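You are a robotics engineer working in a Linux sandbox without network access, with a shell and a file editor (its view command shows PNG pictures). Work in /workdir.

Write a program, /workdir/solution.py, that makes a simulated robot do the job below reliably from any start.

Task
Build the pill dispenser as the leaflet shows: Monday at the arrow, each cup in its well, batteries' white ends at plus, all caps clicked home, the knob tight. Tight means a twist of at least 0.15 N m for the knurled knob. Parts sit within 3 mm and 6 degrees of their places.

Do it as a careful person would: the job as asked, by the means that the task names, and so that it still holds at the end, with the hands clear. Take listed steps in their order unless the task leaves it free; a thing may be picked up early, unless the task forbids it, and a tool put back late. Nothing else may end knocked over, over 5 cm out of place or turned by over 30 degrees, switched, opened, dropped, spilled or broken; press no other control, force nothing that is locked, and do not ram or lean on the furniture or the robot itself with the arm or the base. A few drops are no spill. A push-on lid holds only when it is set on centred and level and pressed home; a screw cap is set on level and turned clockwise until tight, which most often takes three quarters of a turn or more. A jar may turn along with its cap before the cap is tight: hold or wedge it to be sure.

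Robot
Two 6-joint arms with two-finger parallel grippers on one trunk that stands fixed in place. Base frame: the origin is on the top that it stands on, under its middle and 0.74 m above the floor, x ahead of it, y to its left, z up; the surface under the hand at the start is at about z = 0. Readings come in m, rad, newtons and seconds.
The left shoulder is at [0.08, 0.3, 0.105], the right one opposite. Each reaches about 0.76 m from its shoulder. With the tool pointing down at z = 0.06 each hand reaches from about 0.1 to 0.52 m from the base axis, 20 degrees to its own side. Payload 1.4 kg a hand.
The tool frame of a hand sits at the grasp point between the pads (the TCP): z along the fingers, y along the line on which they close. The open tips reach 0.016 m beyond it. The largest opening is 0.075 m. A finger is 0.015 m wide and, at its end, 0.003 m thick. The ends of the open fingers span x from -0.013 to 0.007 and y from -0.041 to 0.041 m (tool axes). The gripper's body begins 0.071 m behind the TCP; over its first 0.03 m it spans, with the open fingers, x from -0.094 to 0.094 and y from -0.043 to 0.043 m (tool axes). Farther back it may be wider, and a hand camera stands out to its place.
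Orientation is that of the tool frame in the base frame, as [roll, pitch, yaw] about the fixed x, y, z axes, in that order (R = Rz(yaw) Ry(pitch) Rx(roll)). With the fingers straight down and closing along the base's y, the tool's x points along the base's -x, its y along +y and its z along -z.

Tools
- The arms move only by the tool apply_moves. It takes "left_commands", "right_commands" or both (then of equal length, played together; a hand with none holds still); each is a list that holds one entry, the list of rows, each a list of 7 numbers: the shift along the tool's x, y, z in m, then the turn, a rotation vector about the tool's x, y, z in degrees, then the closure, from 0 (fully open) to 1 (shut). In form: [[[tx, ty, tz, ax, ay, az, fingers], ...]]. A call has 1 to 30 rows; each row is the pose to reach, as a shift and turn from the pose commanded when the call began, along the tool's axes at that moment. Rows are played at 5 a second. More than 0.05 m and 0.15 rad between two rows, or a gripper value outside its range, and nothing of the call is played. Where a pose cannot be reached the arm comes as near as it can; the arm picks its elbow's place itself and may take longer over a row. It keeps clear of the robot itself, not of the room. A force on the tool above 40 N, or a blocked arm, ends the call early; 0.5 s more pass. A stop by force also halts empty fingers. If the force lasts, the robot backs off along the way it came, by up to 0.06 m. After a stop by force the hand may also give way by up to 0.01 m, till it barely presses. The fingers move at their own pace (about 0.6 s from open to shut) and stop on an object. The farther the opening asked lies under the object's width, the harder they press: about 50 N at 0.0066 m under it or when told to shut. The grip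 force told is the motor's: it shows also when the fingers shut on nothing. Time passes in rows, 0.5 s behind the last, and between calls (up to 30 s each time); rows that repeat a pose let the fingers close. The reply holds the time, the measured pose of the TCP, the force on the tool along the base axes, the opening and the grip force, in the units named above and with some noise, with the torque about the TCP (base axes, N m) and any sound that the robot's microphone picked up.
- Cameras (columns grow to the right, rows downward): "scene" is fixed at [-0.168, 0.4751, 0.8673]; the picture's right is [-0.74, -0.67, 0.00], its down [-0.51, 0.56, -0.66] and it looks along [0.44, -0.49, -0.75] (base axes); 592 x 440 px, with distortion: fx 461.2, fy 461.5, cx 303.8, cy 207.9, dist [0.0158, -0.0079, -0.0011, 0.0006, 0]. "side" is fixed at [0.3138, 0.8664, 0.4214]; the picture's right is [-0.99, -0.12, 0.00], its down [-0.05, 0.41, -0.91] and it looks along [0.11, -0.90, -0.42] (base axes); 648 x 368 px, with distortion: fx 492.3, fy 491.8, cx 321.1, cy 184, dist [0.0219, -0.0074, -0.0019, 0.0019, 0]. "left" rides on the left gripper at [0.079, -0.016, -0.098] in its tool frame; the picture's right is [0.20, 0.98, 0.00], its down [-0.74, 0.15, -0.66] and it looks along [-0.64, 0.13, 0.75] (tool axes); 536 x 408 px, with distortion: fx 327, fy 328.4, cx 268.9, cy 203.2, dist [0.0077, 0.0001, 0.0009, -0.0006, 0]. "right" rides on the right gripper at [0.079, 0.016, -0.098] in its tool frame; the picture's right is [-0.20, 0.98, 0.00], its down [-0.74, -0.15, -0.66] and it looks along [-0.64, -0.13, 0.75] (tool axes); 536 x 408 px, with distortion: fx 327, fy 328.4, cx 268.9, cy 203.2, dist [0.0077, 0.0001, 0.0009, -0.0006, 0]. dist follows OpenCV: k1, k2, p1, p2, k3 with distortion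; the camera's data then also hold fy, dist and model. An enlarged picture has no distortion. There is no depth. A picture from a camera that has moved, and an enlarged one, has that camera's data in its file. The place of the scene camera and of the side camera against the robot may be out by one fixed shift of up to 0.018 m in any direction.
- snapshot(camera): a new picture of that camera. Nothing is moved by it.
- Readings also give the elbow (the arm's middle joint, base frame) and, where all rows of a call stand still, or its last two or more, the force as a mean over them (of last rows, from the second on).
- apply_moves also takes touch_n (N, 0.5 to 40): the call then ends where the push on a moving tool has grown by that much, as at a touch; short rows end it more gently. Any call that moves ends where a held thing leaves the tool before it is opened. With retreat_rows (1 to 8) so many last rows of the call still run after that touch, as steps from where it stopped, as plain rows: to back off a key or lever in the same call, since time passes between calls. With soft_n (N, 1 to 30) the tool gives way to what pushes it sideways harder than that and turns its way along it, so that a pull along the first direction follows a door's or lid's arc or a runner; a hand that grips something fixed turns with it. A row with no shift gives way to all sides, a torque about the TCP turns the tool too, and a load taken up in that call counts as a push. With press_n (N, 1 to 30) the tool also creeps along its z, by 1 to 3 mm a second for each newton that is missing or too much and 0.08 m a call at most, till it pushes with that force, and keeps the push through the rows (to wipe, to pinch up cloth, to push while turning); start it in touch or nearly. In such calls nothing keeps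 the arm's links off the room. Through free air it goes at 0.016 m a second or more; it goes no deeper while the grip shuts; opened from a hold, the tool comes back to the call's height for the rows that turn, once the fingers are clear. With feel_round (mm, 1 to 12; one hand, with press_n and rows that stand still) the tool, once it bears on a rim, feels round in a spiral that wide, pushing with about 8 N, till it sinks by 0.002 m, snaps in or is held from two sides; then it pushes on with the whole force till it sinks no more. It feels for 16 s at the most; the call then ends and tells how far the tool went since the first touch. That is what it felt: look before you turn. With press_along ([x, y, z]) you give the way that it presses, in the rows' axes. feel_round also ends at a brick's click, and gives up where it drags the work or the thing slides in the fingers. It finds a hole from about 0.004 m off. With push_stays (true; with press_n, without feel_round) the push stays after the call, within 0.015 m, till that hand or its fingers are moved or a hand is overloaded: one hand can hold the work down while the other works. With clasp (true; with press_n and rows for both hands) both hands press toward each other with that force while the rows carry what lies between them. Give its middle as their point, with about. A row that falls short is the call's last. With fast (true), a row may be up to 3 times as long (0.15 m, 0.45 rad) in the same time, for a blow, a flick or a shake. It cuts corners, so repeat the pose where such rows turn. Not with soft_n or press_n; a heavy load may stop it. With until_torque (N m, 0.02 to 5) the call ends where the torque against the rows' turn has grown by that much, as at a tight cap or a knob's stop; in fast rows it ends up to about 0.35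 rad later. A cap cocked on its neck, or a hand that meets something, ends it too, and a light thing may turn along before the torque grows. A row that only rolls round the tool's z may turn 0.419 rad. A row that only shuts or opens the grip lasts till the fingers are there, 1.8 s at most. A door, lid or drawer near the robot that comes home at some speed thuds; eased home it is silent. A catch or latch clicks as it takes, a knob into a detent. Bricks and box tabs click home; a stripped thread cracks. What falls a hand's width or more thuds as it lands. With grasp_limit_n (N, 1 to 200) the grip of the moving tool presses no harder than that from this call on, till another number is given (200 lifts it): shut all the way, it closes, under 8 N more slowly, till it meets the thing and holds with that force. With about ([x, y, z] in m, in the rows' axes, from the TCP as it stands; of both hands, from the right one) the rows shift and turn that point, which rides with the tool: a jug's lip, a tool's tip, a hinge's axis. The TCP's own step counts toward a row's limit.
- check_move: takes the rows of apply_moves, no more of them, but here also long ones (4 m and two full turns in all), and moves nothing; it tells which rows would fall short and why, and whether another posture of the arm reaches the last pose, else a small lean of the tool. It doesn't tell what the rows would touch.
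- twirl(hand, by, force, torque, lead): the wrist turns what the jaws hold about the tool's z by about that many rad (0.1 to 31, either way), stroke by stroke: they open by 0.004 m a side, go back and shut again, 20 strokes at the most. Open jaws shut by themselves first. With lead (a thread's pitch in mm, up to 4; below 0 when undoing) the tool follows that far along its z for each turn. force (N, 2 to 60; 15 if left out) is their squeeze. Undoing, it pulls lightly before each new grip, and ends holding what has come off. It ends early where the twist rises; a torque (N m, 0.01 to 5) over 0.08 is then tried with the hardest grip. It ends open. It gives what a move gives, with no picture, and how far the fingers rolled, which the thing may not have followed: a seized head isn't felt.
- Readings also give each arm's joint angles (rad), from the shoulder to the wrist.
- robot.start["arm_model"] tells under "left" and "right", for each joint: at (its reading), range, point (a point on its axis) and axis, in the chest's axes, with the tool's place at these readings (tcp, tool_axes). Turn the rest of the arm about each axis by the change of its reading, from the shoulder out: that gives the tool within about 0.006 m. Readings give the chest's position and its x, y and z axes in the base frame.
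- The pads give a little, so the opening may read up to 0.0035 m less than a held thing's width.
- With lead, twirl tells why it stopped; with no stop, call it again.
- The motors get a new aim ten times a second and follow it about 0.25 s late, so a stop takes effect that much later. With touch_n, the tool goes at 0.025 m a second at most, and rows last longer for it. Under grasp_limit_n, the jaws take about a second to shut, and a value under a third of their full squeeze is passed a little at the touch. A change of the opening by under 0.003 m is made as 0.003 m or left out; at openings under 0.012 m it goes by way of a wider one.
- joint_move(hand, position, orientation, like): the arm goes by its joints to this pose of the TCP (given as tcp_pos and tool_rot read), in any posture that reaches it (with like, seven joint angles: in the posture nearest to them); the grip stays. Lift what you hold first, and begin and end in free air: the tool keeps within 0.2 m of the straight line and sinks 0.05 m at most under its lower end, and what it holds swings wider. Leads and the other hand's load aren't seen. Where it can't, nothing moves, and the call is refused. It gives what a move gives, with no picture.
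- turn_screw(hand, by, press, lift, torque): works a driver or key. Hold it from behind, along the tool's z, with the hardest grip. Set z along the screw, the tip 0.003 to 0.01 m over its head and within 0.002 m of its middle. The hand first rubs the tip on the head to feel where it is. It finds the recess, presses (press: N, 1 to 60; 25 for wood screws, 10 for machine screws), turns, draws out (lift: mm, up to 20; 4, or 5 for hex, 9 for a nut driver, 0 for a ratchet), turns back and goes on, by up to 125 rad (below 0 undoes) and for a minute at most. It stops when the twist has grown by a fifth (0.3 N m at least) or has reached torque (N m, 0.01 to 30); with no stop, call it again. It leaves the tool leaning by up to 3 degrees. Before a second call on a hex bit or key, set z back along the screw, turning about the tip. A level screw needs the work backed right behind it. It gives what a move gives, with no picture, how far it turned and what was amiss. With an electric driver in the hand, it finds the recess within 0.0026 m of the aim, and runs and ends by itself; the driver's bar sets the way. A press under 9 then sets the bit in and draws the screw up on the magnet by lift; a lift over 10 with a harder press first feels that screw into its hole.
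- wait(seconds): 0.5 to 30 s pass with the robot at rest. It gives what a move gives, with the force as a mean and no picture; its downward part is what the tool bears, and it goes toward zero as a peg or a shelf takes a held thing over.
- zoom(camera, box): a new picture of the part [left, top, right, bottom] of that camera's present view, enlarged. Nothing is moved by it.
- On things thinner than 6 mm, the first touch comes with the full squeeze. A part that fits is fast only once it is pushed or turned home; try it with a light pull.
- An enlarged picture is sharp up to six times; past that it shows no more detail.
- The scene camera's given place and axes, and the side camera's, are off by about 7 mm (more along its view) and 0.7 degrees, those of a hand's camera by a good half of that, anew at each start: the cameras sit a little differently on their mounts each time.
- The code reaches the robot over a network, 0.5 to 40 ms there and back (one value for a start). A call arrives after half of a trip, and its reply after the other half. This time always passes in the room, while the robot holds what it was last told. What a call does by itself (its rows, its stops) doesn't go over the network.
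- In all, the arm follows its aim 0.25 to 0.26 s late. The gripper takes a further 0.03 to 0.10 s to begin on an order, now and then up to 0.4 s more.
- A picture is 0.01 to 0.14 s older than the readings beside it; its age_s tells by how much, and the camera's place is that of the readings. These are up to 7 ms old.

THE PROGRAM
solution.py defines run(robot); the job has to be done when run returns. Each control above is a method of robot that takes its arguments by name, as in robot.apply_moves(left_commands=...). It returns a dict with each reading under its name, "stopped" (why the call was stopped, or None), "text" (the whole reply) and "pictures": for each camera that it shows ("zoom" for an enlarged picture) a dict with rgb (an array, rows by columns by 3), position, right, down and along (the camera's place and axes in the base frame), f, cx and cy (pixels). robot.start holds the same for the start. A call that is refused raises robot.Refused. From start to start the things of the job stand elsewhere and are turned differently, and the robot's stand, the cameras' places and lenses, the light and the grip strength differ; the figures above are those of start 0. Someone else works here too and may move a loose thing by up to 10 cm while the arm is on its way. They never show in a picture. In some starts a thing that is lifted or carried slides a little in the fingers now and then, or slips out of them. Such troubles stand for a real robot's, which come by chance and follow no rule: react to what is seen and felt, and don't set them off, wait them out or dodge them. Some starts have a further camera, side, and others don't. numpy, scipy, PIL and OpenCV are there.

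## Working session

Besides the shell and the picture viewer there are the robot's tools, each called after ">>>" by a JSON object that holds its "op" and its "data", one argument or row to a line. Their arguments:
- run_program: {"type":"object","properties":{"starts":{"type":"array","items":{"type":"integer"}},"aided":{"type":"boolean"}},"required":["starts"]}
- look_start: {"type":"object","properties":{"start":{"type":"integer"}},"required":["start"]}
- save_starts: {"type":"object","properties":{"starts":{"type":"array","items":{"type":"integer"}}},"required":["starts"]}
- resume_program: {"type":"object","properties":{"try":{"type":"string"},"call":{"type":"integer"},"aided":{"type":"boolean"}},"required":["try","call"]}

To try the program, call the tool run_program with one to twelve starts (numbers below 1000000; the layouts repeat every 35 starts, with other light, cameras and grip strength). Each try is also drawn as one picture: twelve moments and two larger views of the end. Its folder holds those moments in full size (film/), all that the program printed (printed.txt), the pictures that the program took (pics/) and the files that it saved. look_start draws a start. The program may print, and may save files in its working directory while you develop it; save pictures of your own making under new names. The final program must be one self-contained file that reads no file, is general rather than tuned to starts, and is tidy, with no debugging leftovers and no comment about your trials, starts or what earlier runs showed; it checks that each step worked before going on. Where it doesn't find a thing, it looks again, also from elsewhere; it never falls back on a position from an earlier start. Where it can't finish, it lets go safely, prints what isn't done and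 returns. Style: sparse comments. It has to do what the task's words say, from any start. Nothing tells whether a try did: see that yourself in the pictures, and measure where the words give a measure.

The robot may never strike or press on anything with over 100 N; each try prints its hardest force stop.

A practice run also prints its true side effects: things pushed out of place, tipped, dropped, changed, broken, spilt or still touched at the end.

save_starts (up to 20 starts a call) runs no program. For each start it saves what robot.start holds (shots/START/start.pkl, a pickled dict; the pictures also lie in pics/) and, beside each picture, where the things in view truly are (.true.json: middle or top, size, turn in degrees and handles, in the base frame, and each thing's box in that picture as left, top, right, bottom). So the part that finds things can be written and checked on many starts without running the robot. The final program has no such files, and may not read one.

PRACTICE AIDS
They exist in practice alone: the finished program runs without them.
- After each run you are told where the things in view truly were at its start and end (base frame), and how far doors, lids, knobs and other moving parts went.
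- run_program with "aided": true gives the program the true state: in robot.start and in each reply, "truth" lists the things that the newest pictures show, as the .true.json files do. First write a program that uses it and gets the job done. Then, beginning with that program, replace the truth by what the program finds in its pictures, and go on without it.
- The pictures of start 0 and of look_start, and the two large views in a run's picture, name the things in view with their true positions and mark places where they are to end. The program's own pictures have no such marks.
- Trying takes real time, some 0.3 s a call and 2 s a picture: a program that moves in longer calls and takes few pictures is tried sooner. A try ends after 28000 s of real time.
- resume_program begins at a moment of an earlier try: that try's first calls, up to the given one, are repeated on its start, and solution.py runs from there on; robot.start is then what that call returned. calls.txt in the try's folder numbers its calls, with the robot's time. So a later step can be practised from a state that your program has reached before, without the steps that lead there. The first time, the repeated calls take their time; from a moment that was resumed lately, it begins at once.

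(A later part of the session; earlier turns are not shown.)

```bash
cd /workdir; cat src/30_parts.py
```

```text
# ---------------------------------------------------------------- the parts (mm, from the middle of each one's foot)

WOOD, WHITE, GREY, DARK, BLACK = (170, 115, 62), (235, 232, 222), (78, 78, 80), (50, 46, 44), (0, 0, 0)
RED, GREEN, BLUE, ORANGE = (220, 45, 38), (52, 110, 64), (40, 92, 113), (214, 89, 12)
SILVER, STEEL, STONE, PILLS = (205, 205, 200), (118, 110, 100), (145, 140, 133), (215, 200, 185)
DAYS = {'Monday': (225, 56, 38), 'Tuesday': (228, 133, 35), 'Wednesday': (205, 168, 22), 'Thursday': (75, 180, 65),
        'Friday': (45, 156, 144), 'Saturday': (40, 68, 150), 'Sunday': (150, 70, 163)}
WELLS = {day: rz(2 * np.pi * k / 7)[:2, 0] * -56.1 for k, day in enumerate(DAYS)}
DECK = 28
STAND = 12 * MM


def base_model():
    top = lambda height: (DECK, DECK + height)
    solids = [disc(92, (0, DECK), WHITE, fillet=3, edges='s'),
              box((-172, 0), (-77.8, 77.8), (0, DECK), WHITE, fillet=3, edges='s'),
              box((-161, -111), (9.6, 62.4), top(2.1), DARK, edges='sf'),
              box((-165.4, -148.6), (-64.9, -15.1), top(0.2), (180, 188, 140)),
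              Solid(top(0.2), RED, [(-106.5, -9), (-117.9, 1.7), (-117.9, -19.7)]),
              box((-125.7, -117.9), (-12.7, -5.3), top(0.2), RED),
              disc(10.3, top(6.1), GREY, at=(-122, -50), edges='sf'),
              disc(2.7, top(12.9), WHITE, at=(-122, -50), fillet=2, edges='s'),
              disc(19.9, top(1.4), (120, 118, 115), edges='sf'),
              block((0, 0), (13.8, 13.8), top(19.2), GREY, edges='sf'),
              disc(4, (DECK, 85), (205, 195, 175), edges=''),
              disc(4, (85, 99.5), GREY, fillet=1, edges='s')]
    solids += [block((-136, y), (50, 2.5), top(14.5), GREY, edges='sf') for y in (8.4, 63.6)]
    solids += [block((-95.1, y), (11.7, 5.7), top(7.1), GREY, edges='sf') for y in (-13.8, 13.8)]
    solids += [block((x, y), (2.8, 5.5), top(9.1), (110, 105, 102), edges='s')
               for x in (-159.6, -141.4, -130.6, -112.4) for y in (17, 55)]
    return solids


def wheel_model():
    solids = [disc(80, (0, 4.2), WHITE, edges='s'), disc(15.2, (4.2, 30), WHITE, edges='s'),
              block((0, 0), (14.8, 14.8), (29.9, 30.05), DARK, edges='sf')]
    return solids + [disc(18.7, (4.2, 13.2), DAYS[day], bore=16.6, at=at, edges='sf') for day, at in WELLS.items()]


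def cover_model():
    solids = [disc(87, (41.3, 44.8), SILVER, bore=85.3, fillet=0.6, edges='sf'),
              disc(87, (0, 3.7), SILVER, bore=85.3, fillet=0.6, edges='sf'),
              disc(14.7, (42, 58), WHITE, fillet=0.4, edges='sc'), disc(4.7, (57.9, 58.05), (120, 110, 100), edges='sf'),
              box((-99.5, -86.5), (-9.5, 9.5), (0, 6.2), RED, edges='sf'), disc(86.5, (0, 44.5), None, edges='')]
    for s in (-19.65, 19.65):
        solids += [block((-55.8, s), (41.6, 2.3), (44.5, 48.3), WHITE, edges='s'),
                   block((-55.8 + s, 0), (2.3, 37), (44.5, 48.3), WHITE, edges='s')]
    return solids


def finger_model(gap):
    """The faces of the fingers that the hand's camera sees, in the tool frame."""
    solids, inner = [], gap / MM / 2
    back = ry(-2.6 * DEG) @ np.array([[0, 0, 1], [1, 0, 0], [0, 1, 0]])
    for s in (1, -1):
        solids.append(Solid(sorted((-s * inner, -s * (inner + 1))), BLACK, [(5.1, 16), (-5, 16), (-35.4, -25), (7.3, -25)],
                            R=rx(np.pi / 2), edges='sf'))
        for (z0, t0), (z1, t1) in (((0, 3.2), (-27.7, 7.2)), ((-27.7, 7.2), (-56, 17.7))):
            outline = [(s * inner, z0), (s * inner, z1), (s * (inner + t1), z1), (s * (inner + t0), z0)][::s]
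            solids.append(Solid((-1, 0), BLACK, outline, at=(5.1, 0, 16), R=back, edges='sf'))
    return solids


LEAFLET = [Solid((-213.4, 213.4), WHITE, [(0, 2.7), (190, 0), (156, 264)], R=rx(np.pi / 2), edges='sf')]
BENCH = LEAFLET + [box((205, 400), (-900, 1500), (0, 900), None), box((-520, 400), (-900, -550), (0, 900), None),
                   box((-180, 0), (503, 660), (0, 45), None), disc(58, (0, 40), None, at=(-270, 575)),
                   box((-350, 0), (645, 1500), (0, 70), None), box((-10, 400), (645, 1500), (0, 300), None)]
MOUNTINGS = [disc(62, (0, 70), None, at=(-10, 0)), disc(32, (0, 900), None, at=(-10, 0))]
MOUNTINGS += [solid for y in (-300, 300) for solid in (block((60, y), (76, 204), (0, 4), None),
                                                       disc(48, (0, 145), None, at=(60, y)))]


class Part:
    """A thing of the job, with how it is gripped and where it belongs.

    width, tip, squeeze: the grip's width, the fingertips' height on the part and the grip's force.
    ways: the number of yaws that the grip may have (0: any); turns: the same for the part in its seat.
    seat: its place on its host; entry: how far above that it first meets the host;
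    proud: how far above it the part may come to rest before it is pushed or screwed home.
    patch: the colour, radius and middle of a round patch by which it is spotted; mottle: how uneven that colour is.
    """

    def __init__(self, name, solids, patch, width=0.0, tip=0.0, squeeze=25.0, ways=0, turns=0, host=None, seat=(0, 0, 0),
                 entry=0.0, proud=0.0, snaps=False, mottle=None):
        self.name, self.solids, self.host, self.snaps, self.mottle = name, solids, host, snaps, mottle
        self.patch = patch[0], patch[1] * MM, np.multiply(patch[2], MM)
        self.width, self.tip, self.squeeze, self.ways, self.turns = width * MM, tip * MM, squeeze, ways, turns
        self.seat, self.entry, self.proud = shift(*np.multiply(seat, MM)), entry * MM, proud * MM
        self.corners = np.concatenate([apply(solid.T, solid.corners) for solid in solids])
        self.radius, self.height = norm(self.corners[:, :2]).max(), self.corners[:, 2].max()
        self.balls = self.filling()
        self.place = None  # its pose on the table, or on its host once it is home
        self.home = False

    @property
    def pose(self):
        if not self.home:
            return self.place
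        return None if self.host.pose is None else self.host.pose @ self.place

    def filling(self):
        """Balls (x, y, z, radius) that fill the part, for keeping it clear of things."""
        sides = ConvexHull(self.corners[:, :2]).equations
        r = min(max(self.height / 2, 5 * MM), 14 * MM)
        a = np.arange(-8, 9) * 1.3 * r
        balls = vector(*np.meshgrid(a, a, np.unique([r, max(self.height - r, r)])), r).reshape(-1, 4)
        return balls[(balls[:, :2] @ sides[:, :2].T + sides[:, 2]).max(1) < -0.3 * r]

    def hull(self, T, margin):
        return apply(T, np.concatenate([self.corners + step for step in np.r_[EYE, -EYE] * margin]))


def washer_stand():
    solids = [block((0, 0), (40.6, 40.6), (0, 3.7), DARK, edges='sf'), disc(4, (3.7, 12), DARK, edges=''),
              disc(13, (12, 14), STEEL, bore=4.5, edges='s')]
    return Part('washer stand', solids, (DARK, 23, (0, 0, 4)), turns=4)


def leaflet_steps():
    """The base and the parts in the leaflet's order."""
    base = Part('base', base_model(), (WHITE, 100, (-30, 0, DECK)), turns=1)
    lying = dict(R=rx(np.pi / 2), at=(0, 0, 7), fillet=0.4, edges='sf')
    cell = [disc(7, (-25, 8.7), BLUE, **lying), disc(7, (8.7, 23.8), WHITE, **lying)]
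    lens = [disc(14.5, (0, 14), ORANGE, edges='sf'), Dome((14, 24.5), ORANGE, radius=14.3)]
    hatch = [block((0, 0), (56.4, 64), (0, 20.5), STONE, fillet=0.3, edges='sfc')]
    parts = [Part('battery', cell, (BLUE, 12, (0, 8, 8)), 14, 2, 30, ways=2, turns=1, host=base, seat=(x, 36, DECK + 2.1),
                  entry=12.4, proud=5, snaps=True, mottle=0.3) for x in (-121.5, -150.5)]
    wheel = Part('cup wheel', wheel_model(), (WHITE, 80, (0, 0, 6)), 30.4, 12, 30, turns=1, host=base,
                 seat=(0, 0, DECK + 1.4), entry=17.8)
    parts += [Part('alarm lens', lens, (ORANGE, 16, (0, 0, 12)), 29, 3.5, host=base, seat=(-122, -50, DECK), entry=7,
                   proud=1, snaps=True, mottle=0.24),
              Part('battery hatch', hatch, (STONE, 36, (0, 0, 14)), 56.4, 6, ways=2, turns=2, host=base,
                   seat=(-136, 36, DECK), entry=16, proud=3, snaps=True), wheel]
    for day in ('Wednesday', 'Tuesday', 'Monday', 'Sunday', 'Saturday', 'Friday', 'Thursday'):
        cup = [disc(15, (23, 32), DAYS[day], fillet=0.7, edges='sf'), disc(15, (0, 23), PILLS, fillet=1.5, edges='sf')]
        parts.append(Part(day + ' cup', cup, (DAYS[day], 16, (0, 0, 29)), 30, 16, 14, host=wheel, seat=(*WELLS[day], 4.2),
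                          entry=9, mottle=0.11 if day == 'Wednesday' else 0.38))
    cover = Part('cover', cover_model(), (WHITE, 16, (0, 0, 54)), 29.4, 46.5, 35, turns=1, host=base, seat=(0, 0, DECK),
                 entry=29.5)
    lid = [block((0, 0), (42, 42), (6, 8.8), GREEN, fillet=0.4, edges='sc'), block((0, 0), (36, 36), (0, 6), GREEN, edges=''),
           block((0, 0), (13.4, 13.4), (8.8, 23), GREEN, fillet=1, edges='s')]
    parts += [cover,
              Part('washer', [disc(13, (0, 2), STEEL, bore=4.5, edges='sf')], (STEEL, 13, (0, 0, 2)), 26, -2, 14, host=base,
                   seat=(0, 0, DECK + 58), entry=13.5, proud=2),
              Part('knob', [disc(16.3, (0, 19.5), GREEN, fillet=1, edges='sf')], (GREEN, 18, (0, 0, 12)), 34, 5, host=base,
                   seat=(0, 0, DECK + 60), entry=11.5, proud=11.5, mottle=0.28),
              Part('window lid', lid, (GREEN, 24, (0, 0, 10)), 13.4, 11, 30, ways=4, turns=4, host=cover,
                   seat=(-55.8, 0, 42.3), entry=6, proud=3, snaps=True, mottle=0.2)]
    return base, parts
```

```bash
cd /workdir; cat src/40_vision.py
```

```text
# ---------------------------------------------------------------- fitting models to pictures

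TONES = np.array([[0.2, 0.2, 0.2], [0.71, -0.71, 0.0], [0.41, 0.41, -0.82]])


def tones(rgb):
    """Log colour, with brightness played down so that shadows matter little."""
    return (np.log(np.asarray(rgb, np.float32) + 22) @ TONES.T).astype(np.float32)


class Camera:
    """A pinhole camera at the pose T."""

    def __init__(self, picture, T):
        self.f, self.centre, self.T = picture['f'], np.array([picture['cx'], picture['cy']]), T
        self.size = np.array(picture['rgb'].shape[1::-1])

    @property
    def eye(self):
        return self.T[:3, 3]

    def depth(self, points):
        return (points - self.eye) @ self.T[:3, 2]

    def pixel(self, points):
        c = (points - self.eye) @ self.T[:3, :3]
        return self.f * c[..., :2] / np.maximum(c[..., 2:], 1e-3) + self.centre

    def rays(self, pixels):
        xy = (pixels - self.centre) / self.f
        return np.concatenate([xy, np.ones_like(xy[..., :1])], -1) @ self.T[:3, :3].T

    def ground(self, pixels, z=0.0):
        rays = self.rays(pixels)
        return self.eye + rays * ((z - self.eye[2]) / np.minimum(rays[..., 2], -1e-3))[..., None]


def camera_of(picture):
    return frame(np.c_[picture['right'], picture['down'], picture['along']], picture['position'])


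class View(Camera):
    """An undistorted picture; `hidden` marks what the robot itself covers in it."""

    def __init__(self, picture, T=None):
        super().__init__(picture, camera_of(picture) if T is None else T)
        self.picture, self.rgb = picture, picture['rgb']
        self.tones = cv2.GaussianBlur(tones(self.rgb), (0, 0), 0.7)
        self.hidden = np.zeros(self.rgb.shape[:2], np.uint8)

    def hide(self, points, margin):
        hull = cv2.convexHull(np.clip(self.pixel(points), -9000, 9000).round().astype(np.int32))
        cv2.fillConvexPoly(self.hidden, hull, 1)
        cv2.polylines(self.hidden, [np.r_[hull, hull[:1]]], True, 1,
                      int(2 * margin * self.f / max(self.depth(points).max(), 0.1)) + 1)

    def shows(self, pixels, border=3):
        inside = ((pixels >= border) & (pixels <= self.size - 1 - border)).all(-1)
        at = np.clip(pixels, 0, self.size - 1).astype(int)
        return inside & (self.hidden[at[..., 1], at[..., 0]] == 0)

    def sample(self, image, pixels):
        pixels = np.asarray(pixels, np.float32)
        return cv2.remap(image, pixels[..., 0], pixels[..., 1], cv2.INTER_LINEAR, borderMode=cv2.BORDER_REPLICATE)


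def cast(scene, eye, rays):
    """Depth, number of the solid and shaded colour that each ray meets first."""
    depth, which = np.full(len(rays), np.inf), np.full(len(rays), -1)
    colour = np.tile(np.array(WOOD, float), (len(rays), 1))
    heading = unit(rays)
    for k, solid in enumerate(scene):
        T = solid.T
        middle = T[:3, 3] + T[:3, 2] * solid.z.mean() - eye
        bound = solid.reach ** 2 + np.ptp(solid.z) ** 2 / 4
        near = np.flatnonzero(middle @ middle - (heading @ middle) ** 2 < bound)
        if len(near) and solid.colour is not None:
            t, end = solid.hit((eye - T[:3, 3]) @ T[:3, :3], rays[near] @ T[:3, :3])
            first = t < depth[near]
            near, upright = near[first], abs(T[2, 2]) > 0.7
            depth[near], which[near] = t[first], k
            colour[near] = solid.colour * np.where(end[first] == upright, 1.0, 0.62)[:, None]
    return depth, which, colour


class Edges:
    """The visible edge points of a model at a pose, each with the colour step expected across it."""

    def __init__(self, view, solids, T, around=(), spacing=6.0, border=3):
        scene = placed(solids, T)
        pieces, owner = [np.zeros((3, 0, 3))], []
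        for k, solid in enumerate(scene):
            S = solid.T
            distance = view.depth(S[:3, 3] + S[:3, 2] * solid.z.mean())
            if solid.edges and distance > 0.03:
                rims = solid.rims(apply(inv(S), view.eye), spacing * distance / view.f) @ S[:3, :3].T
                rims[:2] += S[:3, 3]
                pieces.append(rims)
                owner += [k] * rims.shape[1]
        sharp, points, along = np.concatenate(pieces, 1)
        pixels = view.pixel(points)
        index = np.flatnonzero(view.shows(pixels, border) & (view.depth(points) > 0.03))
        sharp, owner, pixels = sharp[index], np.array(owner, int)[index], pixels[index]
        normals = unit(view.pixel(points[index] + along[index] * 1e-4) - pixels)[:, ::-1] * [1, -1]
        distance = view.depth(sharp)
        aside = normals * (0.2 * MM * view.f / distance)[:, None]
        rays = view.rays(np.r_[view.pixel(sharp) + aside, view.pixel(sharp) - aside])
        depth, which, colour = (np.stack(np.split(a, 2)) for a in cast(scene + list(around), view.eye, rays))
        step = tones(colour[0]) - tones(colour[1])
        curve = np.sqrt(0.5 * MM * np.array([solid.radius for solid in solids]))[owner]
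        free = depth > distance - 1.5 * MM - curve * (which == owner)
        keep = (which == owner).any(0) & free.all(0) & (norm(step) > 0.12)
        self.index, self.owner, self.pixels, self.normals = index[keep], owner[keep], pixels[keep], normals[keep]
        self.local = apply(inv(T), points[self.index])
        self.contrast, self.tint = norm(step[keep]), unit(step[keep])
        self.view = view

    def __len__(self):
        return len(self.index)

    def measure(self, reach):
        """Offsets (px) and strengths (0 to 1) of the likeliest edges along each normal."""
        view, steps = self.view, np.arange(-reach - 2, reach + 3)
        line = self.pixels[:, None] + steps[None, :, None] * self.normals[:, None]
        along = self.normals[:, None, ::-1] * [1.5, -1.5]
        profile = sum(view.sample(view.tones, line + k * along) for k in (-1.5, -0.5, 0.5, 1.5)) / 4
        change = profile[:, 2:] - profile[:, :-2]
        size = norm(change)
        agree = np.clip((change * self.tint[:, None]).sum(2) / (size + 1e-6), 0, 1)[:, 1:-1]
        before, here, after = size[:, :-2], size[:, 1:-1], size[:, 2:]
        peak = (here > before) & (here >= after) & view.shows(line[:, 2:-2], 1)
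        light = 1 - 22 * np.exp(-profile[:, 2:-2, 0] / 0.6)
        clear = (here / (0.13 * self.contrast[:, None] * light ** 2 + 0.04)) ** 4
        strength = clear / (1 + clear) * (0.15 + 0.85 * agree ** 1.5) * peak
        offset = steps[2:-2] + np.clip(0.5 * (before - after) / np.minimum(before - 2 * here + after, -1e-6), -1, 1)
        best = np.argsort(-strength, 1)[:, :4]
        self.offsets, self.strengths = np.take_along_axis(offset, best, 1), np.take_along_axis(strength, best, 1)

    def misses(self, T, blur):
        """At pose T: how far the picture's edges lie off (px), how much each counts, and the slopes by a step of T."""
        view, points = self.view, apply(T, self.local)
        moved = ((view.pixel(points) - self.pixels) * self.normals).sum(1)
        off = self.offsets - moved[:, None]
        weight = self.strengths * np.exp(-0.5 * (off / blur) ** 2)
        total = weight.sum(1)
        c = (points - view.eye) @ view.T[:3, :3]
        slope = np.c_[self.normals, -(self.normals * c[:, :2]).sum(1) / c[:, 2]] * view.f / c[:, 2:] @ view.T[:3, :3].T
        return ((weight * off).sum(1) / (total + 1e-9), np.minimum(total, 1),
                np.c_[slope, np.cross(points - T[:3, 3], slope)])


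class Fit:
    """A model's pose as fitted to one or more views; `doubt` is the covariance of the guess."""

    def __init__(self, views, solids, guess, doubt, around=(), reach=8, start=None):
        prior = np.linalg.inv(doubt)
        T = guess if start is None else start
        self.T, self.score, self.count, self.doubt, self.edges = T, 0.0, 0, doubt, []
        for blurs in ((reach * 0.7, reach * 0.5, reach * 0.35, reach * 0.25), (2.0, 1.6, 1.2, 1.0, 0.9, 0.9)):
            edges = [e for e in (Edges(view, solids, T, around) for view in views) if len(e)]
            if sum(map(len, edges)) < 6:
                return
            for e in edges:
                e.measure(int(np.ceil(blurs[0] * 1.5)) + 1)
            for blur in blurs:
                for _ in range(2):
                    miss, weight, slope = map(np.concatenate, zip(*(e.misses(T, max(blur, 1.0)) for e in edges)))
                    scaled = slope.T * weight / (4 + blur ** 2)
                    info = scaled @ slope + prior
                    T = nudged(T, np.linalg.solve(info, scaled @ miss + prior @ between(T, guess)))
        self.T, self.doubt, self.edges = T, np.linalg.inv(info), edges
        self.weight = np.concatenate([e.misses(T, 1.5)[1] for e in edges])
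        self.owner = np.concatenate([e.owner for e in edges])
        self.score, self.count = self.weight.mean(), len(self.weight)


def slide(view, solids, poses, reach, around=(), keep=1):
    """Slides each pose across the picture by up to `reach` (m); returns the best as (score, pose)."""
    middle = poses[0][:3, 3] + poses[0][:3, 2] * solids[0].z[1]
    scale = view.f / max(view.depth(middle), 0.05)
    shrink = int(np.clip(max(scale * 1.2 * MM, scale * reach / 36), 1, 8) + 0.5)
    n = int(np.ceil(scale * reach / shrink))
    height, width = view.size[::-1] // shrink
    small = cv2.resize(view.tones[:height * shrink, :width * shrink], (width, height), interpolation=cv2.INTER_AREA)
    small = cv2.GaussianBlur(small, (0, 0), 0.8)
    rise = np.concatenate([cv2.Sobel(small, -1, 1, 0, scale=0.25), cv2.Sobel(small, -1, 0, 1, scale=0.25)], 2)
    rise[view.hidden[:height * shrink:shrink, :width * shrink:shrink] > 0] = 0
    rise = np.pad(rise, ((n + 1, n + 1), (n + 1, n + 1), (0, 0)))
    busy = 1 / (np.sqrt((rise ** 2).sum(2)) + 1e-4)
    far = np.hypot(*np.mgrid[-n:n + 1, -n:n + 1]) / (n + 1)
    results = []
    for T in poses:
        edges = Edges(view, solids, T, around, spacing=max(4.0, 2.5 * shrink))
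        if len(edges) < 6:
            continue
        chosen = np.unique(np.linspace(0, len(edges) - 1, 160).astype(int))
        votes = np.zeros((2 * n + 1, 2 * n + 1), np.float32)
        filters = (edges.normals[:, :, None] * edges.tint[:, None]).reshape(-1, 6).astype(np.float32)
        for k in chosen:
            u, v = np.round((edges.pixels[k] + 0.5) / shrink + 0.5).astype(int)
            window = np.s_[v:v + 2 * n + 1, u:u + 2 * n + 1]
            along = np.maximum(rise[window] @ filters[k], 0)
            votes += np.minimum(along / (0.3 * edges.contrast[k]), 1) * (along * busy[window]) ** 2
        votes *= (1 - 0.15 * far ** 2) / len(chosen)
        v, u = np.unravel_index(votes.argmax(), votes.shape)
        centre = apply(T, edges.local).mean(0)
        target = view.ground(view.pixel(centre) + (np.array([u, v]) - n) * shrink, centre[2])
        results.append((float(votes.max()), shift(*(target - centre)) @ T))
    return sorted(results, key=lambda r: -r[0])[:keep]


def likeness(view, points, colour):
    """How near the picture's colour at these points is to that colour, from 0 to 1."""
    off = (view.sample(view.tones, view.pixel(points)) - tones(colour)) * [0.5, 1, 1]
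    return np.exp(-(off ** 2).sum(-1) / 0.3 ** 2)


def colour_match(view, part, T):
    """How well the hue and the mottle of a part's patch are borne out, from 0 to 1."""
    colour, radius, middle = part.patch
    points = apply(T, middle + rz(np.arange(60) * 2.4)[:, :, 0] * np.linspace(0.1, 0.7, 60)[:, None] * radius)
    seen, wanted = view.sample(view.tones, view.pixel(points)[None])[0, :, 1:] @ [1, 1j], tones(colour)[1:] @ [1, 1j]
    if part.mottle is None:
        return np.exp(-(max(abs(seen - wanted).mean() - 0.17, 0) / 0.15) ** 2) if part.radius < 0.06 else 1.0
    strongest = seen[np.argsort(-abs(seen - 0.2 - 0.4j))[:24]].mean()
    uneven = max(abs(seen.std() / abs(strongest) - part.mottle) - 0.06, 0)
    return np.exp(-(np.angle(strongest / wanted) / (16 * DEG)) ** 2 - (uneven / 0.15) ** 2)


def patches(view, patch, count):
    """The places over the table where the picture shows a patch of that colour and size, the likeliest first."""
    colour, radius, middle = patch
    step = radius / 4
    grid = vector(*np.meshgrid(np.arange(-0.08, 0.72, step), np.arange(-0.96, 0.96, step)), middle[2])
    away = view.eye - grid
    seen = view.shows(view.pixel(grid)) & (view.depth(grid) > 0.05) & (away[..., 2] > 0.45 * norm(away))
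    like, ring = likeness(view, grid, colour) * seen, np.hypot(*np.mgrid[-7:8, -7:8])
    inner, outer = (cv2.filter2D(like, -1, mask / mask.sum()) for mask in (ring <= 3.7, abs(ring - 6.2) < 1))
    contrast = inner - outer
    peak = (contrast > 0.12) & (contrast == cv2.dilate(contrast, np.ones((9, 9))))
    return grid[peak][np.argsort(-contrast[peak])[:count]]
```

```bash
cd /workdir; cat src/50_arm.py src/60_plan.py
```

```text
# ---------------------------------------------------------------- the arms

FLIP = np.diag([-1.0, 1.0, -1.0])
WRIST = np.array([0.044, 0.0, 0.1663])
LOW = np.array([-2.583, -1.535, 0.4, -1.535, 0.6, -2.059])
HIGH = np.array([3.019, 2.059, 3.0, 1.535, 2.55, 2.059])
UPPER, FORE, FORE_UP, LINK = 0.264, np.hypot(0.245, 0.06), np.arctan2(0.06, 0.245), 0.074
OPEN = 0.075
STIFFNESS = np.array([80, 80, 80, 10, 10, 10])  # of the joints, in N m per rad

# Joint offsets, the sag of two wrist joints, a shift of the whole arm and a last tweak of the camera's mount
USUAL = np.r_[np.zeros(6), -5.2 * DEG, -10 * DEG, np.zeros(9)]
SPREAD = np.r_[np.array([0.8, 0.6, 0.6, 3.5, 3, 2, 1.2, 2.5]) * DEG, [25 * MM] * 3, [0.4 * MM] * 3, [0.35 * DEG] * 3]

# Balls (x, y, z, radius) round one finger, y from its pad, and round the rest of the hand
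FINGER = np.array([(1, 2, 12, 5), (-4, 2, 8, 5), (2, 2.5, 4, 6), (-10, 2.5, -2, 7), (1, 3, -8, 8), (-21, 4, -15, 9),
                   (0, 6, -26, 11), (-35, 7, -28, 13), (-58, 9, -42, 16), (-85, 9, -51, 16), (-28, 9, -48, 16),
                   (0, 9, -48, 16)]) * MM
PALM = np.array([(x, y, -72, 26) for x in (-80, -44, -6) for y in (-26, 26)]
                + [(-44, 0, -105, 42), (-44, 0, -145, 46), (86, 0, -104, 36), (35, 0, -112, 24)]) * MM
FINGER_HULL = np.array([(x, y, z) for xs, ys, z in (((-7, 5), (-0.5, 4), 17), ((-31, 9), (-0.5, 10), -20),
                                                    ((-100, 14), (-0.5, 24), -55)) for x in xs for y in ys]) * MM


def tool(p, yaw=0.0, tilt=0.0):
    """The tool at p, pointing down but for a tilt toward the heading `yaw`."""
    return frame(rz(yaw) @ ry(-np.asarray(tilt, float)) @ FLIP, p)


def skeleton(side, q):
    """The places of the shoulder, the elbow, the forearm's two ends and the wrist, and the tool's pose."""
    q = np.moveaxis(q, -1, 0)
    slope, pitch = q[1] + q[2] - np.pi / 2, q[1] + q[2] + q[3] - np.pi
    r = np.cumsum(vector(0.02, UPPER * np.sin(q[1]), 0.06 * np.sin(slope), 0.245 * np.cos(slope), -LINK * np.sin(pitch)), -1)
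    z = np.cumsum(vector(0.105, UPPER * np.cos(q[1]), 0.06 * np.cos(slope), -0.245 * np.sin(slope), -LINK * np.cos(pitch)), -1)
    heading = -side * q[0]
    joints = vector(0.06 + r * np.cos(heading)[..., None], 0.3 * side + r * np.sin(heading)[..., None], z)
    R = rz(heading) @ ry(pitch) @ rx(side * (q[4] - np.pi / 2)) @ rz(side * q[5]) @ FLIP
    return joints, frame(R, joints[..., 4, :] + R @ WRIST)


def solve(side, T):
    """The joint angles for a pose of the tool; nan where it is too far."""
    x, y, z = np.moveaxis(apply(T, -WRIST) - [0.06, 0.3 * side, 0.105], -1, 0)
    heading = np.arctan2(y, x)
    M = rz(-heading) @ T[..., :3, :3] @ FLIP
    pitch, lean = np.arctan2(M[..., 0, 2], M[..., 2, 2]), -np.arcsin(np.clip(M[..., 1, 2], -1, 1))
    r, z = np.hypot(x, y) - 0.02 + LINK * np.sin(pitch), z + LINK * np.cos(pitch)
    with np.errstate(invalid='ignore'):
        bend = np.arccos((r * r + z * z - UPPER ** 2 - FORE ** 2) / (2 * UPPER * FORE))
    shoulder = np.arctan2(r, z) - np.arctan2(FORE * np.sin(bend), UPPER + FORE * np.cos(bend))
    return vector(-side * heading, shoulder, bend + FORE_UP, pitch + np.pi - shoulder - bend - FORE_UP,
                  np.pi / 2 + side * lean, side * np.arctan2(M[..., 1, 0], M[..., 1, 1]))


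class Arm:
    """One arm with its camera. Joint angles are always as read; poses are true ones, as far as `bias` knows them."""

    def __init__(self, robot, hand):
        self.robot, self.hand, self.side = robot, hand, 1 if hand == 'left' else -1
        self.foot = np.array([0.06, 0.3 * self.side, 0.0])
        self.bias, self.closure = USUAL.copy(), 0.0
        self.load = self.grip = self.choice = None
        self.finger_views, self.clicks = [], 0
        self.lag = np.array([[3, 9, 7, 5, 3, 4], [2, 7, 7, 6, 2, 2]]) * 0.001
        self.take(robot.start)
        self.command = self.reading
        self.lens = robot.start['pictures'].get(hand) or robot.snapshot(camera=hand)['pictures'][hand]
        self.nominal_mount = self.finger_mount = inv(self.reading) @ camera_of(self.lens)
        self.bias[8:11] -= self.drift(self.bias)

    def take(self, reply):
        R = Rotation.from_euler('xyz', reply[self.hand + '_tool_rot']).as_matrix()
        self.reading = frame(R, reply[self.hand + '_tcp_pos'])
        self.q, self.gap = solve(self.side, self.reading), reply[self.hand + '_finger_gap']

    def bend(self, q, bias):
        """By how much the true joint angles differ from those read."""
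        joints, T = skeleton(self.side, q)
        heading, pitch = -self.side * q[..., 0], q[..., 1:4].sum(-1) - np.pi
        weight = apply(T, np.array([-0.03, 0, -0.11]))
        axes = rz(heading)[..., 1], self.side * (rz(heading) @ ry(pitch))[..., 0]
        levers = weight + 0.44 * joints[..., 4, :] - 1.44 * joints[..., 3, :], weight - joints[..., 4, :]
        sag = [np.cross(axis, lever)[..., 2] for axis, lever in zip(axes, levers)]
        return bias[:6] + vector(0, 0, 0, bias[6] * sag[0], bias[7] * sag[1], 0)

    def pose_at(self, q, bias=None):
        bias = self.bias if bias is None else bias
        return shift(*bias[8:11]) @ skeleton(self.side, q + self.bend(q, bias))[1]

    def drift(self, bias):
        """The error of the TCP's reading straight ahead of the arm, where it is known to be small."""
        ahead = tool(self.foot + [0.336, 0, 0.12])
        return (self.pose_at(solve(self.side, ahead), bias) - ahead)[:3, 3]

    def joints_for(self, T):
        q = solve(self.side, shift(*-self.bias[8:11]) @ T)
        return q - self.bend(q - self.bias[:6], self.bias)

    def room(self, q):
        """How far the joints are from their ends."""
        both = np.stack([q, q + self.bias[:6]])
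        return np.nan_to_num(np.minimum(both - LOW, HIGH - both).min((0, -1)), nan=-1)

    def heading(self, p):
        return np.arctan2(p[..., 1] - self.foot[1], p[..., 0] - self.foot[0])

    @property
    def pose(self):
        return self.pose_at(self.q)

    def mount(self, bias=None):
        return nudged(np.eye(4), (self.bias if bias is None else bias)[11:]) @ self.finger_mount

    def find_fingers(self, picture):
        """Learns where the camera sits on the hand from the open fingers in its pictures."""
        self.finger_views.append(View(picture, self.nominal_mount))
        fingers, doubt = finger_model(self.gap), leeway(np.eye(4), self.nominal_mount, [3] * 3, [0.3] * 3)
        fit = Fit(self.finger_views, fingers, np.eye(4), doubt, reach=24)
        fit = Fit(self.finger_views, fingers, np.eye(4), doubt, reach=8, start=fit.T)
        self.finger_mount = inv(fit.T) @ self.nominal_mount

    def balls(self, q, gap, load=None):
        """Centres and radii of balls round the fingers, the rest of the hand, the arm and the load's balls."""
        joints, T = skeleton(self.side, q + self.bend(q, self.bias))
        finger = FINGER + [0, gap / 2, 0, 0]
        hand = np.concatenate([finger, finger * [1, -1, 1, 1], PALM] + ([] if load is None else [load]))
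        steps = np.array([0.4, 0.7, 1, 2, 2.25, 2.5, 2.75, 3, 4])
        links = np.maximum(1 - abs(steps[:, None] - np.arange(5)), 0) @ joints
        radii = np.array([42, 42, 56, 50, 42, 40, 42, 52, 56]) * MM
        return np.concatenate([apply(T, hand[:, :3]), links], -2) + self.bias[8:11], np.r_[hand[:, 3], radii]

    def play(self, path, gap=None, **options):
        """Runs through rows of joint angles."""
        if gap is not None:
            self.closure = float(np.clip(1 - gap / OPEN, 0, 1))
        poses = skeleton(self.side, np.asarray(path))[1]
        for batch in np.split(poses, range(30, len(poses), 30)):
            steps = between(np.eye(4), inv(self.command) @ batch) * np.repeat([1, 1 / DEG], 3)
            rows = np.c_[steps, np.full(len(steps), self.closure)].tolist()
            reply = self.robot.apply_moves(**{self.hand + '_commands': [rows]}, **options)
            self.take(reply)
            self.clicks += any(sound in reply['text'].partition('heard')[2] for sound in ('snap', 'click'))
            self.cut_short = bool(reply['stopped']) or 'out of reach' in reply['text']
            self.command = self.reading if self.cut_short else batch[-1]
            if self.load and self.gap < self.load.width - 6 * MM:
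                part, self.load = self.load, None
                part.place = levelled(self.pose @ self.grip)
                raise Lost(part)
            if self.cut_short:
                break

    @property
    def aim(self):
        return solve(self.side, self.command)

    def rows_to(self, goal, start=None, step=0.042):
        """Rows along a straight line in joint space, none longer than a row may be."""
        start = self.aim if start is None else start
        fine = skeleton(self.side, np.linspace(start, goal, 25))[1]
        moves = between(fine[:-1], fine[1:])
        count = int(24 * max(norm(moves[:, :3]).max() / step, norm(moves[:, 3:]).max() / 0.135)) + 1
        return np.linspace(start, goal, count + 1)[1:]

    def follow(self, poses, free=False, force=0.0, **options):
        """Runs through true poses, each joint's aim led by as much as its friction makes it trail."""
        path = self.joints_for(np.asarray(poses))
        if not (self.room(path) > -0.02).all():
            raise NoWay('out of reach')
        way = np.clip(np.diff(path, axis=0, prepend=[self.q]) / 0.001, -1, 1)
        which = (way > 0).astype(int), np.arange(6)
        aims = path + way * self.lag[which] + self.give(path, force)
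        self.play(np.concatenate([self.rows_to(aim, before) for aim, before in zip(aims, [self.aim, *aims])]), **options)
        if free and not self.cut_short:
            last = which[0][-1], which[1]
            self.lag[last] = np.clip(self.lag[last] + 0.5 * way[-1] * (path[-1] - self.q), -0.003, 0.018)

    def glide(self, T, step=0.015, **options):
        """Moves the tool straight to T; returns by how much the pads are short of it."""
        move = between(self.pose, T)
        count = int(max(norm(move[:3]) / step, norm(move[3:]) / 0.1)) + 1
        self.follow(nudged(self.pose, np.arange(1, count + 1)[:, None] / count * move), **options)
        return apply(T, PINCH) - apply(self.pose, PINCH)

    def give(self, q, force):
        """How far the soft joints must be aimed past q for the pads to push straight down with that force."""
        height = lambda q: apply(skeleton(self.side, q)[1], PINCH)[..., 2]
        return -force * (height(q[..., None, :] + 1e-4 * np.eye(6)) - height(q)[..., None]) / 1e-4 / STIFFNESS

    def push(self, force):
        """Presses straight down from where the tool is, and eases off again."""
        start, give = self.q, self.give(self.q, force)
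        give += np.clip(give / 0.01, -1, 1) * self.lag.mean(0)
        self.play(start + give * np.minimum(np.linspace(0.2, 1.3, 7), 1)[:, None])
        self.play(np.linspace(self.aim, self.q, 4)[1:])

    def set_gap(self, gap, **options):
        self.play([self.aim], gap, **options)

    def view(self, points=None):
        """A picture from the hand's camera, enlarged to just hold these points."""
        size = np.array(self.lens['rgb'].shape[1::-1])
        low, high = np.zeros(2), size
        if points is not None:
            pixels = np.clip(Camera(self.lens, self.pose @ self.mount()).pixel(points), 0, size)
            span = size * np.clip((np.ptp(pixels, axis=0) / size).max(), 0.25, 1)
            low = np.clip((pixels.min(0) + pixels.max(0) - span) / 2, 0, size - span)
            high = low + span
        corners = np.r_[low, high].round().astype(int).tolist()
        return self.view_of(self.robot.zoom(camera=self.hand, box=corners)['pictures']['zoom'])

    def view_of(self, picture):
        self.reading = camera_of(picture) @ inv(self.nominal_mount)
        self.q = solve(self.side, self.reading)
        view = View(picture, self.pose @ self.mount())
        view.q, view.hand = self.q, self.pose
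        for s, part in itertools.product((-1, 1), (np.s_[:8], np.s_[4:])):
            view.hide(apply(self.pose, (FINGER_HULL[part] + [0, self.gap / 2, 0]) * [1, s, 1]), 1.2 * MM)
        view.hide(apply(self.pose, np.array(list(itertools.product((-95, 8), (-70, 70), (-54, -75)))) * MM), 1.2 * MM)
        return view


# ---------------------------------------------------------------- planning

YAWS = np.arange(36) * 10 * DEG
TILTS = np.array([-36, -28, -20, -10, 0, 6, 12, 20, 28, 36, 44, 52]) * DEG
PINCH = np.array([0, 0, 0.011])  # where the pads meet a part, in the tool frame
MARGIN = 0.02
HOVER = 0.045
SPINDLE = 0.1


def grasps(part):
    """Poses of the tool on a part, by yaw and tilt."""
    G = tool((0, 0, 0), YAWS[:, None], TILTS)
    height = part.tip + 5 * MM + 3 * MM * abs(np.sin(TILTS))
    return shift(z=height) @ G @ shift(*-PINCH)


def opening(part, spare=22 * MM):
    return min(part.width + spare, OPEN)


class Planner:
    """Knows where things are, and finds grips, views and ways that keep clear of them."""

    def __init__(self, robot):
        self.robot = robot
        self.arms = [Arm(robot, 'left'), Arm(robot, 'right')]
        self.base, self.parts = leaflet_steps()
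        self.stand = washer_stand()
        self.bench, self.room = None, MOUNTINGS
        self.random = np.random.default_rng(0)

    def other(self, arm):
        return self.arms[arm is self.arms[0]]

    def holder(self, part):
        return next((arm for arm in self.arms if arm.load is part), None)

    def things(self, without=()):
        """The solids of all that is known to stand on the table."""
        left_out = [*without, *(arm.load for arm in self.arms)]
        known = [p for p in [self.base, self.stand, *self.parts] if p.pose is not None and p not in left_out]
        return [solid for part in known for solid in placed(part.solids, part.pose)]

    def whole(self, part):
        """The solids of a part and of all that is home on it."""
        return part.solids + [s for p in self.parts if p.home and p.host is part for s in placed(self.whole(p), p.place)]

    def obstacles(self, without=()):
        return self.room + self.things(without)

    def headroom(self, arm, q):
        """How far the hand and its load are above the heights at which moved things might stand."""
        centres, radii = arm.balls(q, OPEN, self.load_balls(arm))
        spindle = 0 if self.base.place is None else norm((centres - self.base.pose[:3, 3])[..., :2]) - radii
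        return (centres[..., 2] - radii - np.clip(SPINDLE + 0.11 - spindle, 0.06, SPINDLE + 0.005)).min(-1)

    def clearance(self, arm, q, gap, solids, load=None, other=None):
        """The least distance of an arm and its load from the solids, itself and the other arm."""
        centres, radii = arm.balls(q, gap, load)
        least = distance_to(solids, centres, 0.09) - radii
        least[..., -9] = 1
        other_arm = self.other(arm)
        far, sizes = other_arm.balls(other_arm.q if other is None else other, OPEN)
        if abs(far[:, 1] - centres[..., 1].mean()).min() < 0.7:
            apart = np.sqrt(np.maximum((centres ** 2).sum(-1)[..., None] + (far ** 2).sum(-1) - 2 * centres @ far.T, 0))
            least = np.minimum(least, (apart - sizes).min(-1) - radii)
        own = norm(centres[..., :-9, None, :] - centres[..., None, -9:-7, :]).min(-1) - radii[:-9] - 0.03
        return np.minimum(least.min(-1), own.min(-1))

    @staticmethod
    def load_balls(arm):
        return None if arm.load is None else np.c_[apply(arm.grip, arm.load.balls[:, :3]), arm.load.balls[:, 3]]

    def route(self, arm, goal, gap):
        """Corners, in joint space, of a short way to the goal."""
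        ends = np.array([arm.aim, goal])
        clear = partial(self.clearance, arm, gap=gap, solids=self.obstacles(), load=self.load_balls(arm))
        end_poses, end_room, end_height = arm.pose_at(ends), clear(ends), self.headroom(arm, ends)

        def passable(a, b):
            q = arm.rows_to(b, a, step=0.015)
            away = arm.pose_at(q)[:, None, :3, 3] - end_poses[:, :3, 3]
            high = self.headroom(arm, q) >= np.minimum((end_height + 0.7 * norm(away[..., :2])).min(1) - 0.012, 0)
            return high.all() and (clear(q) >= np.minimum((end_room + 0.2 * norm(away)).min(1), MARGIN) - 3 * MM).all()

        if passable(*ends):
            return [goal]
        lifts = np.array([[0, 0, 0, 0, 0, 0], [0, 0, -0.1, 0, 0, 0], [0, 0, -0.2, 0, 0, 0], [0, -0.1, -0.1, 0, 0, 0]])
        raised = arm.joints_for(shift(z=np.array([0, 0.02, 0.04, 0.07])[:, None]) @ end_poses)
        raised = (raised[..., None, :] + lifts).reshape(-1, 6)[2 * len(lifts):]
        folded = vector(np.linspace(ends[0, 0], goal[0], 3)[:, None], [-0.2, -0.55], [1.7, 1.9], 1.35, np.pi / 2, 0)
        for boldness in (0.3, 0.6, 1.0, 1.4, 1.8):
            share = np.clip(self.random.uniform(-0.4, 1.4, (500, 1)), 0, 1)
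            q = ends[0] + share * (goal - ends[0]) + self.random.normal(0, boldness, (500, 6)) * [0.15, 0.3, 0.3, 0.25, 0.06, 0.3]
            q = np.r_[raised, folded.reshape(-1, 6), q]
            q = q[(arm.room(q) > 0.04) & (skeleton(arm.side, q)[1][:, 2, 2] < -0.5)]
            nodes = np.r_[ends, q[(clear(q) > 0.75 * MARGIN) & (self.headroom(arm, q) > 0)][:70]]
            lengths = norm((nodes[:, None] - nodes) * [1, 1, 1, 0.8, 0.8, 0.3]) + 0.1
            lengths[0, 1] = lengths[1, 0] = np.inf
            tried = set()
            for _ in range(150):
                before = shortest_path(lengths, indices=0, return_predecessors=True)[1]
                way = [1]
                while way[-1] > 0:
                    way.append(before[way[-1]])
                if way[-1] < 0:
                    break
                for a, b in zip(way, way[1:]):
                    if (a, b) not in tried and not passable(nodes[b], nodes[a]):
                        lengths[a, b] = lengths[b, a] = np.inf
                        break
                    tried.add((a, b))
                else:
                    return nodes[way[-2::-1]]
        raise NoWay('no clear way')

    def above(self, arm, T, least, gap):
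        """The lowest pose over T, at least that far up, that has headroom; else the best that the arm reaches."""
        heights = least + np.arange(-4, 12) * 0.008
        poses = shift(z=heights) @ T
        q = arm.joints_for(poses)
        fine = arm.room(q) > 0.03
        if not fine.any():
            raise NoWay('out of reach')
        heights, poses, q = heights[fine], poses[fine], q[fine]
        clear = self.clearance(arm, q, gap, self.obstacles(), self.load_balls(arm))
        merit = 10 * np.minimum(heights, least) + 4 * np.minimum(clear, 0.004) + np.minimum(self.headroom(arm, q), 0.004)
        return poses[merit.argmax()]

    def travel(self, arm, T, gap=None):
        rows, at = [], arm.aim
        for corner in self.route(arm, arm.joints_for(T), max(arm.gap, gap or 0)):
            rows += [*arm.rows_to(corner, at), corner]
            at = corner
        arm.play(rows, gap)
        if arm.cut_short:
            raise Trouble('stopped on the way')

    def rest_pose(self, arm):
        """Folded, and turned as far from the work as the room allows."""
        heading = arm.side * np.arange(0 if self.bench is None else 70, -21, -10) * DEG
        T = tool(arm.foot + vector(0.25 * np.cos(heading), 0.25 * np.sin(heading), 0.17), heading, 15 * DEG)
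        room = self.clearance(arm, arm.joints_for(T), OPEN, self.room)
        return T[np.argmax(np.minimum(room, 0.03))]

    def rest(self, arm):
        T = self.rest_pose(arm)
        if norm(between(arm.pose, T)[:3]) > 0.03:
            self.travel(arm, T)

    def give_way(self, arm):
        self.rest(self.other(arm))

    def effort(self, arm, T, lift, gap, solids):
        """How awkward it is to come down from `lift` to each of the poses T; inf where the arm can't."""
        q = arm.joints_for(shift(z=np.array([0, 0.4, 1])[:, None] * lift) @ T.reshape(-1, 4, 4))
        room, cost = arm.room(q).min(0), np.full(q.shape[1], np.inf)
        ok = np.flatnonzero(room > 0.045)
        if len(ok):
            other = self.other(arm)
            clear = self.clearance(arm, q[:, ok], gap, solids, other=other.joints_for(self.rest_pose(other))).min(0)
            stretch = np.maximum(q[0, ok, 2] - 2.0, 0)
            cost[ok] = np.where(clear > 0, 0.06 / room[ok] + 0.003 / (abs(clear) + 0.002) + stretch, np.inf)
        return cost.reshape(T.shape[:-2])

    def grip_costs(self, part, pose, lift, spare):
        """Costs by arm, yaw and tilt of holding the part at this pose."""
        costs = np.full((2, len(YAWS), len(TILTS)), np.inf)
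        yaws = np.arange(9, 45, 36 // (part.ways or 36)) % 36
        T, solids = pose @ grasps(part)[yaws], self.obstacles([part])
        for k, arm in enumerate(self.arms):
            costs[k, yaws] = self.effort(arm, T, lift, opening(part, spare), solids) + 2.5 * (TILTS - 4 * DEG) ** 2
        return costs

    @staticmethod
    def lift_over(part):
        """How far above its seat a part has to come in."""
        threaded = not part.seat[:2, 3].any()
        return SPINDLE + 0.014 - part.seat[2, 3] if threaded else HOVER

    def free_spots(self, part):
        """Places on the table where the part can be put down for a new grip, the roomiest near its seat first."""
        spots = vector(*np.meshgrid(np.arange(0.12, 0.5, 0.025), np.arange(-0.6, 0.6, 0.025)), 0.006).reshape(-1, 3)
        room = distance_to(self.obstacles([part]), spots, part.radius + 0.06) - part.radius
        cost = norm(spots - part.host.pose[:3, 3]) + 0.5 * norm(spots - part.pose[:3, 3]) - 4 * room
        chosen = []
        for spot in spots[np.argsort(cost)][room[np.argsort(cost)] > 0.018]:
            if all(norm(spot - earlier) > 0.06 for earlier in chosen):
                chosen.append(spot)
        return chosen[:16]

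    def next_move(self, part):
        """The arm, its grip and where the part goes: onto its seat if one grip will do, else onto a free spot."""
        holder = self.holder(part)
        if holder:
            taking = np.full((2, len(YAWS), len(TILTS)), np.inf)
            taking[holder.choice] = 0
        else:
            taking = self.grip_costs(part, part.pose, HOVER, 22 * MM)
        seat = part.host.pose @ part.seat
        placing = self.grip_costs(part, seat, self.lift_over(part), 8 * MM)
        if part.name == 'knob':
            placing = np.max([np.roll(placing, k, 1) for k in range(-3, 4)], 0)
        steps = np.arange(0, 36, 36 // (part.turns or 36))
        turned = np.array([np.roll(placing, -k, 1) for k in steps])
        total = taking + turned
        k, arm, yaw, tilt = np.unravel_index(total.argmin(), total.shape)
        best = total.min(), arm, yaw, tilt, part.seat @ flat(0, 0, YAWS[steps[k]]), True
        if best[0] > 2.6:
            later = turned.min(0)
            turns = np.arange(0, 9 if part.ways == 4 else 36, 3 if part.ways else 36)
            for spot, turn in itertools.product(self.free_spots(part), turns):
                pose = flat(spot[0], spot[1], YAWS[turn])
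                there = self.grip_costs(part, pose, HOVER, 22 * MM)
                for k in range(1 if part.ways else 36):
                    rolled = np.roll(there, -k, 1)
                    total = taking + rolled + (rolled + later).min() + 1.0
                    if total.min() < best[0]:
                        best = (total.min(), *np.unravel_index(total.argmin(), total.shape), pose @ flat(0, 0, YAWS[k]), False)
        cost, *choice, target, final = best
        if not np.isfinite(cost):
            raise NoWay('no grip reaches the ' + part.name)
        return tuple(choice), target, final

    def viewpoints(self, arm, point, distances, tilts=(-15, 0, 10, 20, 30), leans=(0,)):
        """Poses of the tool from which its camera looks at the point, and their costs."""
        yaw, tilt, lean, distance = (a.ravel() for a in np.meshgrid(np.arange(-100, 101, 20), tilts, leans, distances))
        T = tool((0, 0, 0), arm.heading(point) + yaw * DEG, tilt * DEG) @ frame(rx(lean * DEG))
        camera = T @ arm.mount()
        T[:, :3, 3] = point - camera[:, :3, 3] - distance[:, None] * (camera[:, :3, :3] @ unit(np.array([0, -0.3, 1])))
        q = arm.joints_for(T)
        keep = (arm.room(q) > 0.06) & (abs(q[:, 0]) < 1.9) & (T[:, 0, 3] > 0.06)
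        T, q, distance = T[keep], q[keep], distance[keep]
        if not len(T):
            return T, distance
        other = self.other(arm)
        keep = self.clearance(arm, q, OPEN, self.obstacles(), self.load_balls(arm),
                              other.joints_for(self.rest_pose(other))) > MARGIN
        keep &= self.headroom(arm, q) > 0
        slant = 1 - unit(apply(T, arm.mount()[:3, 3]) - point)[:, 2]
        return T[keep], (5 * distance + 2 * slant + 0.05 / arm.room(q))[keep]
```

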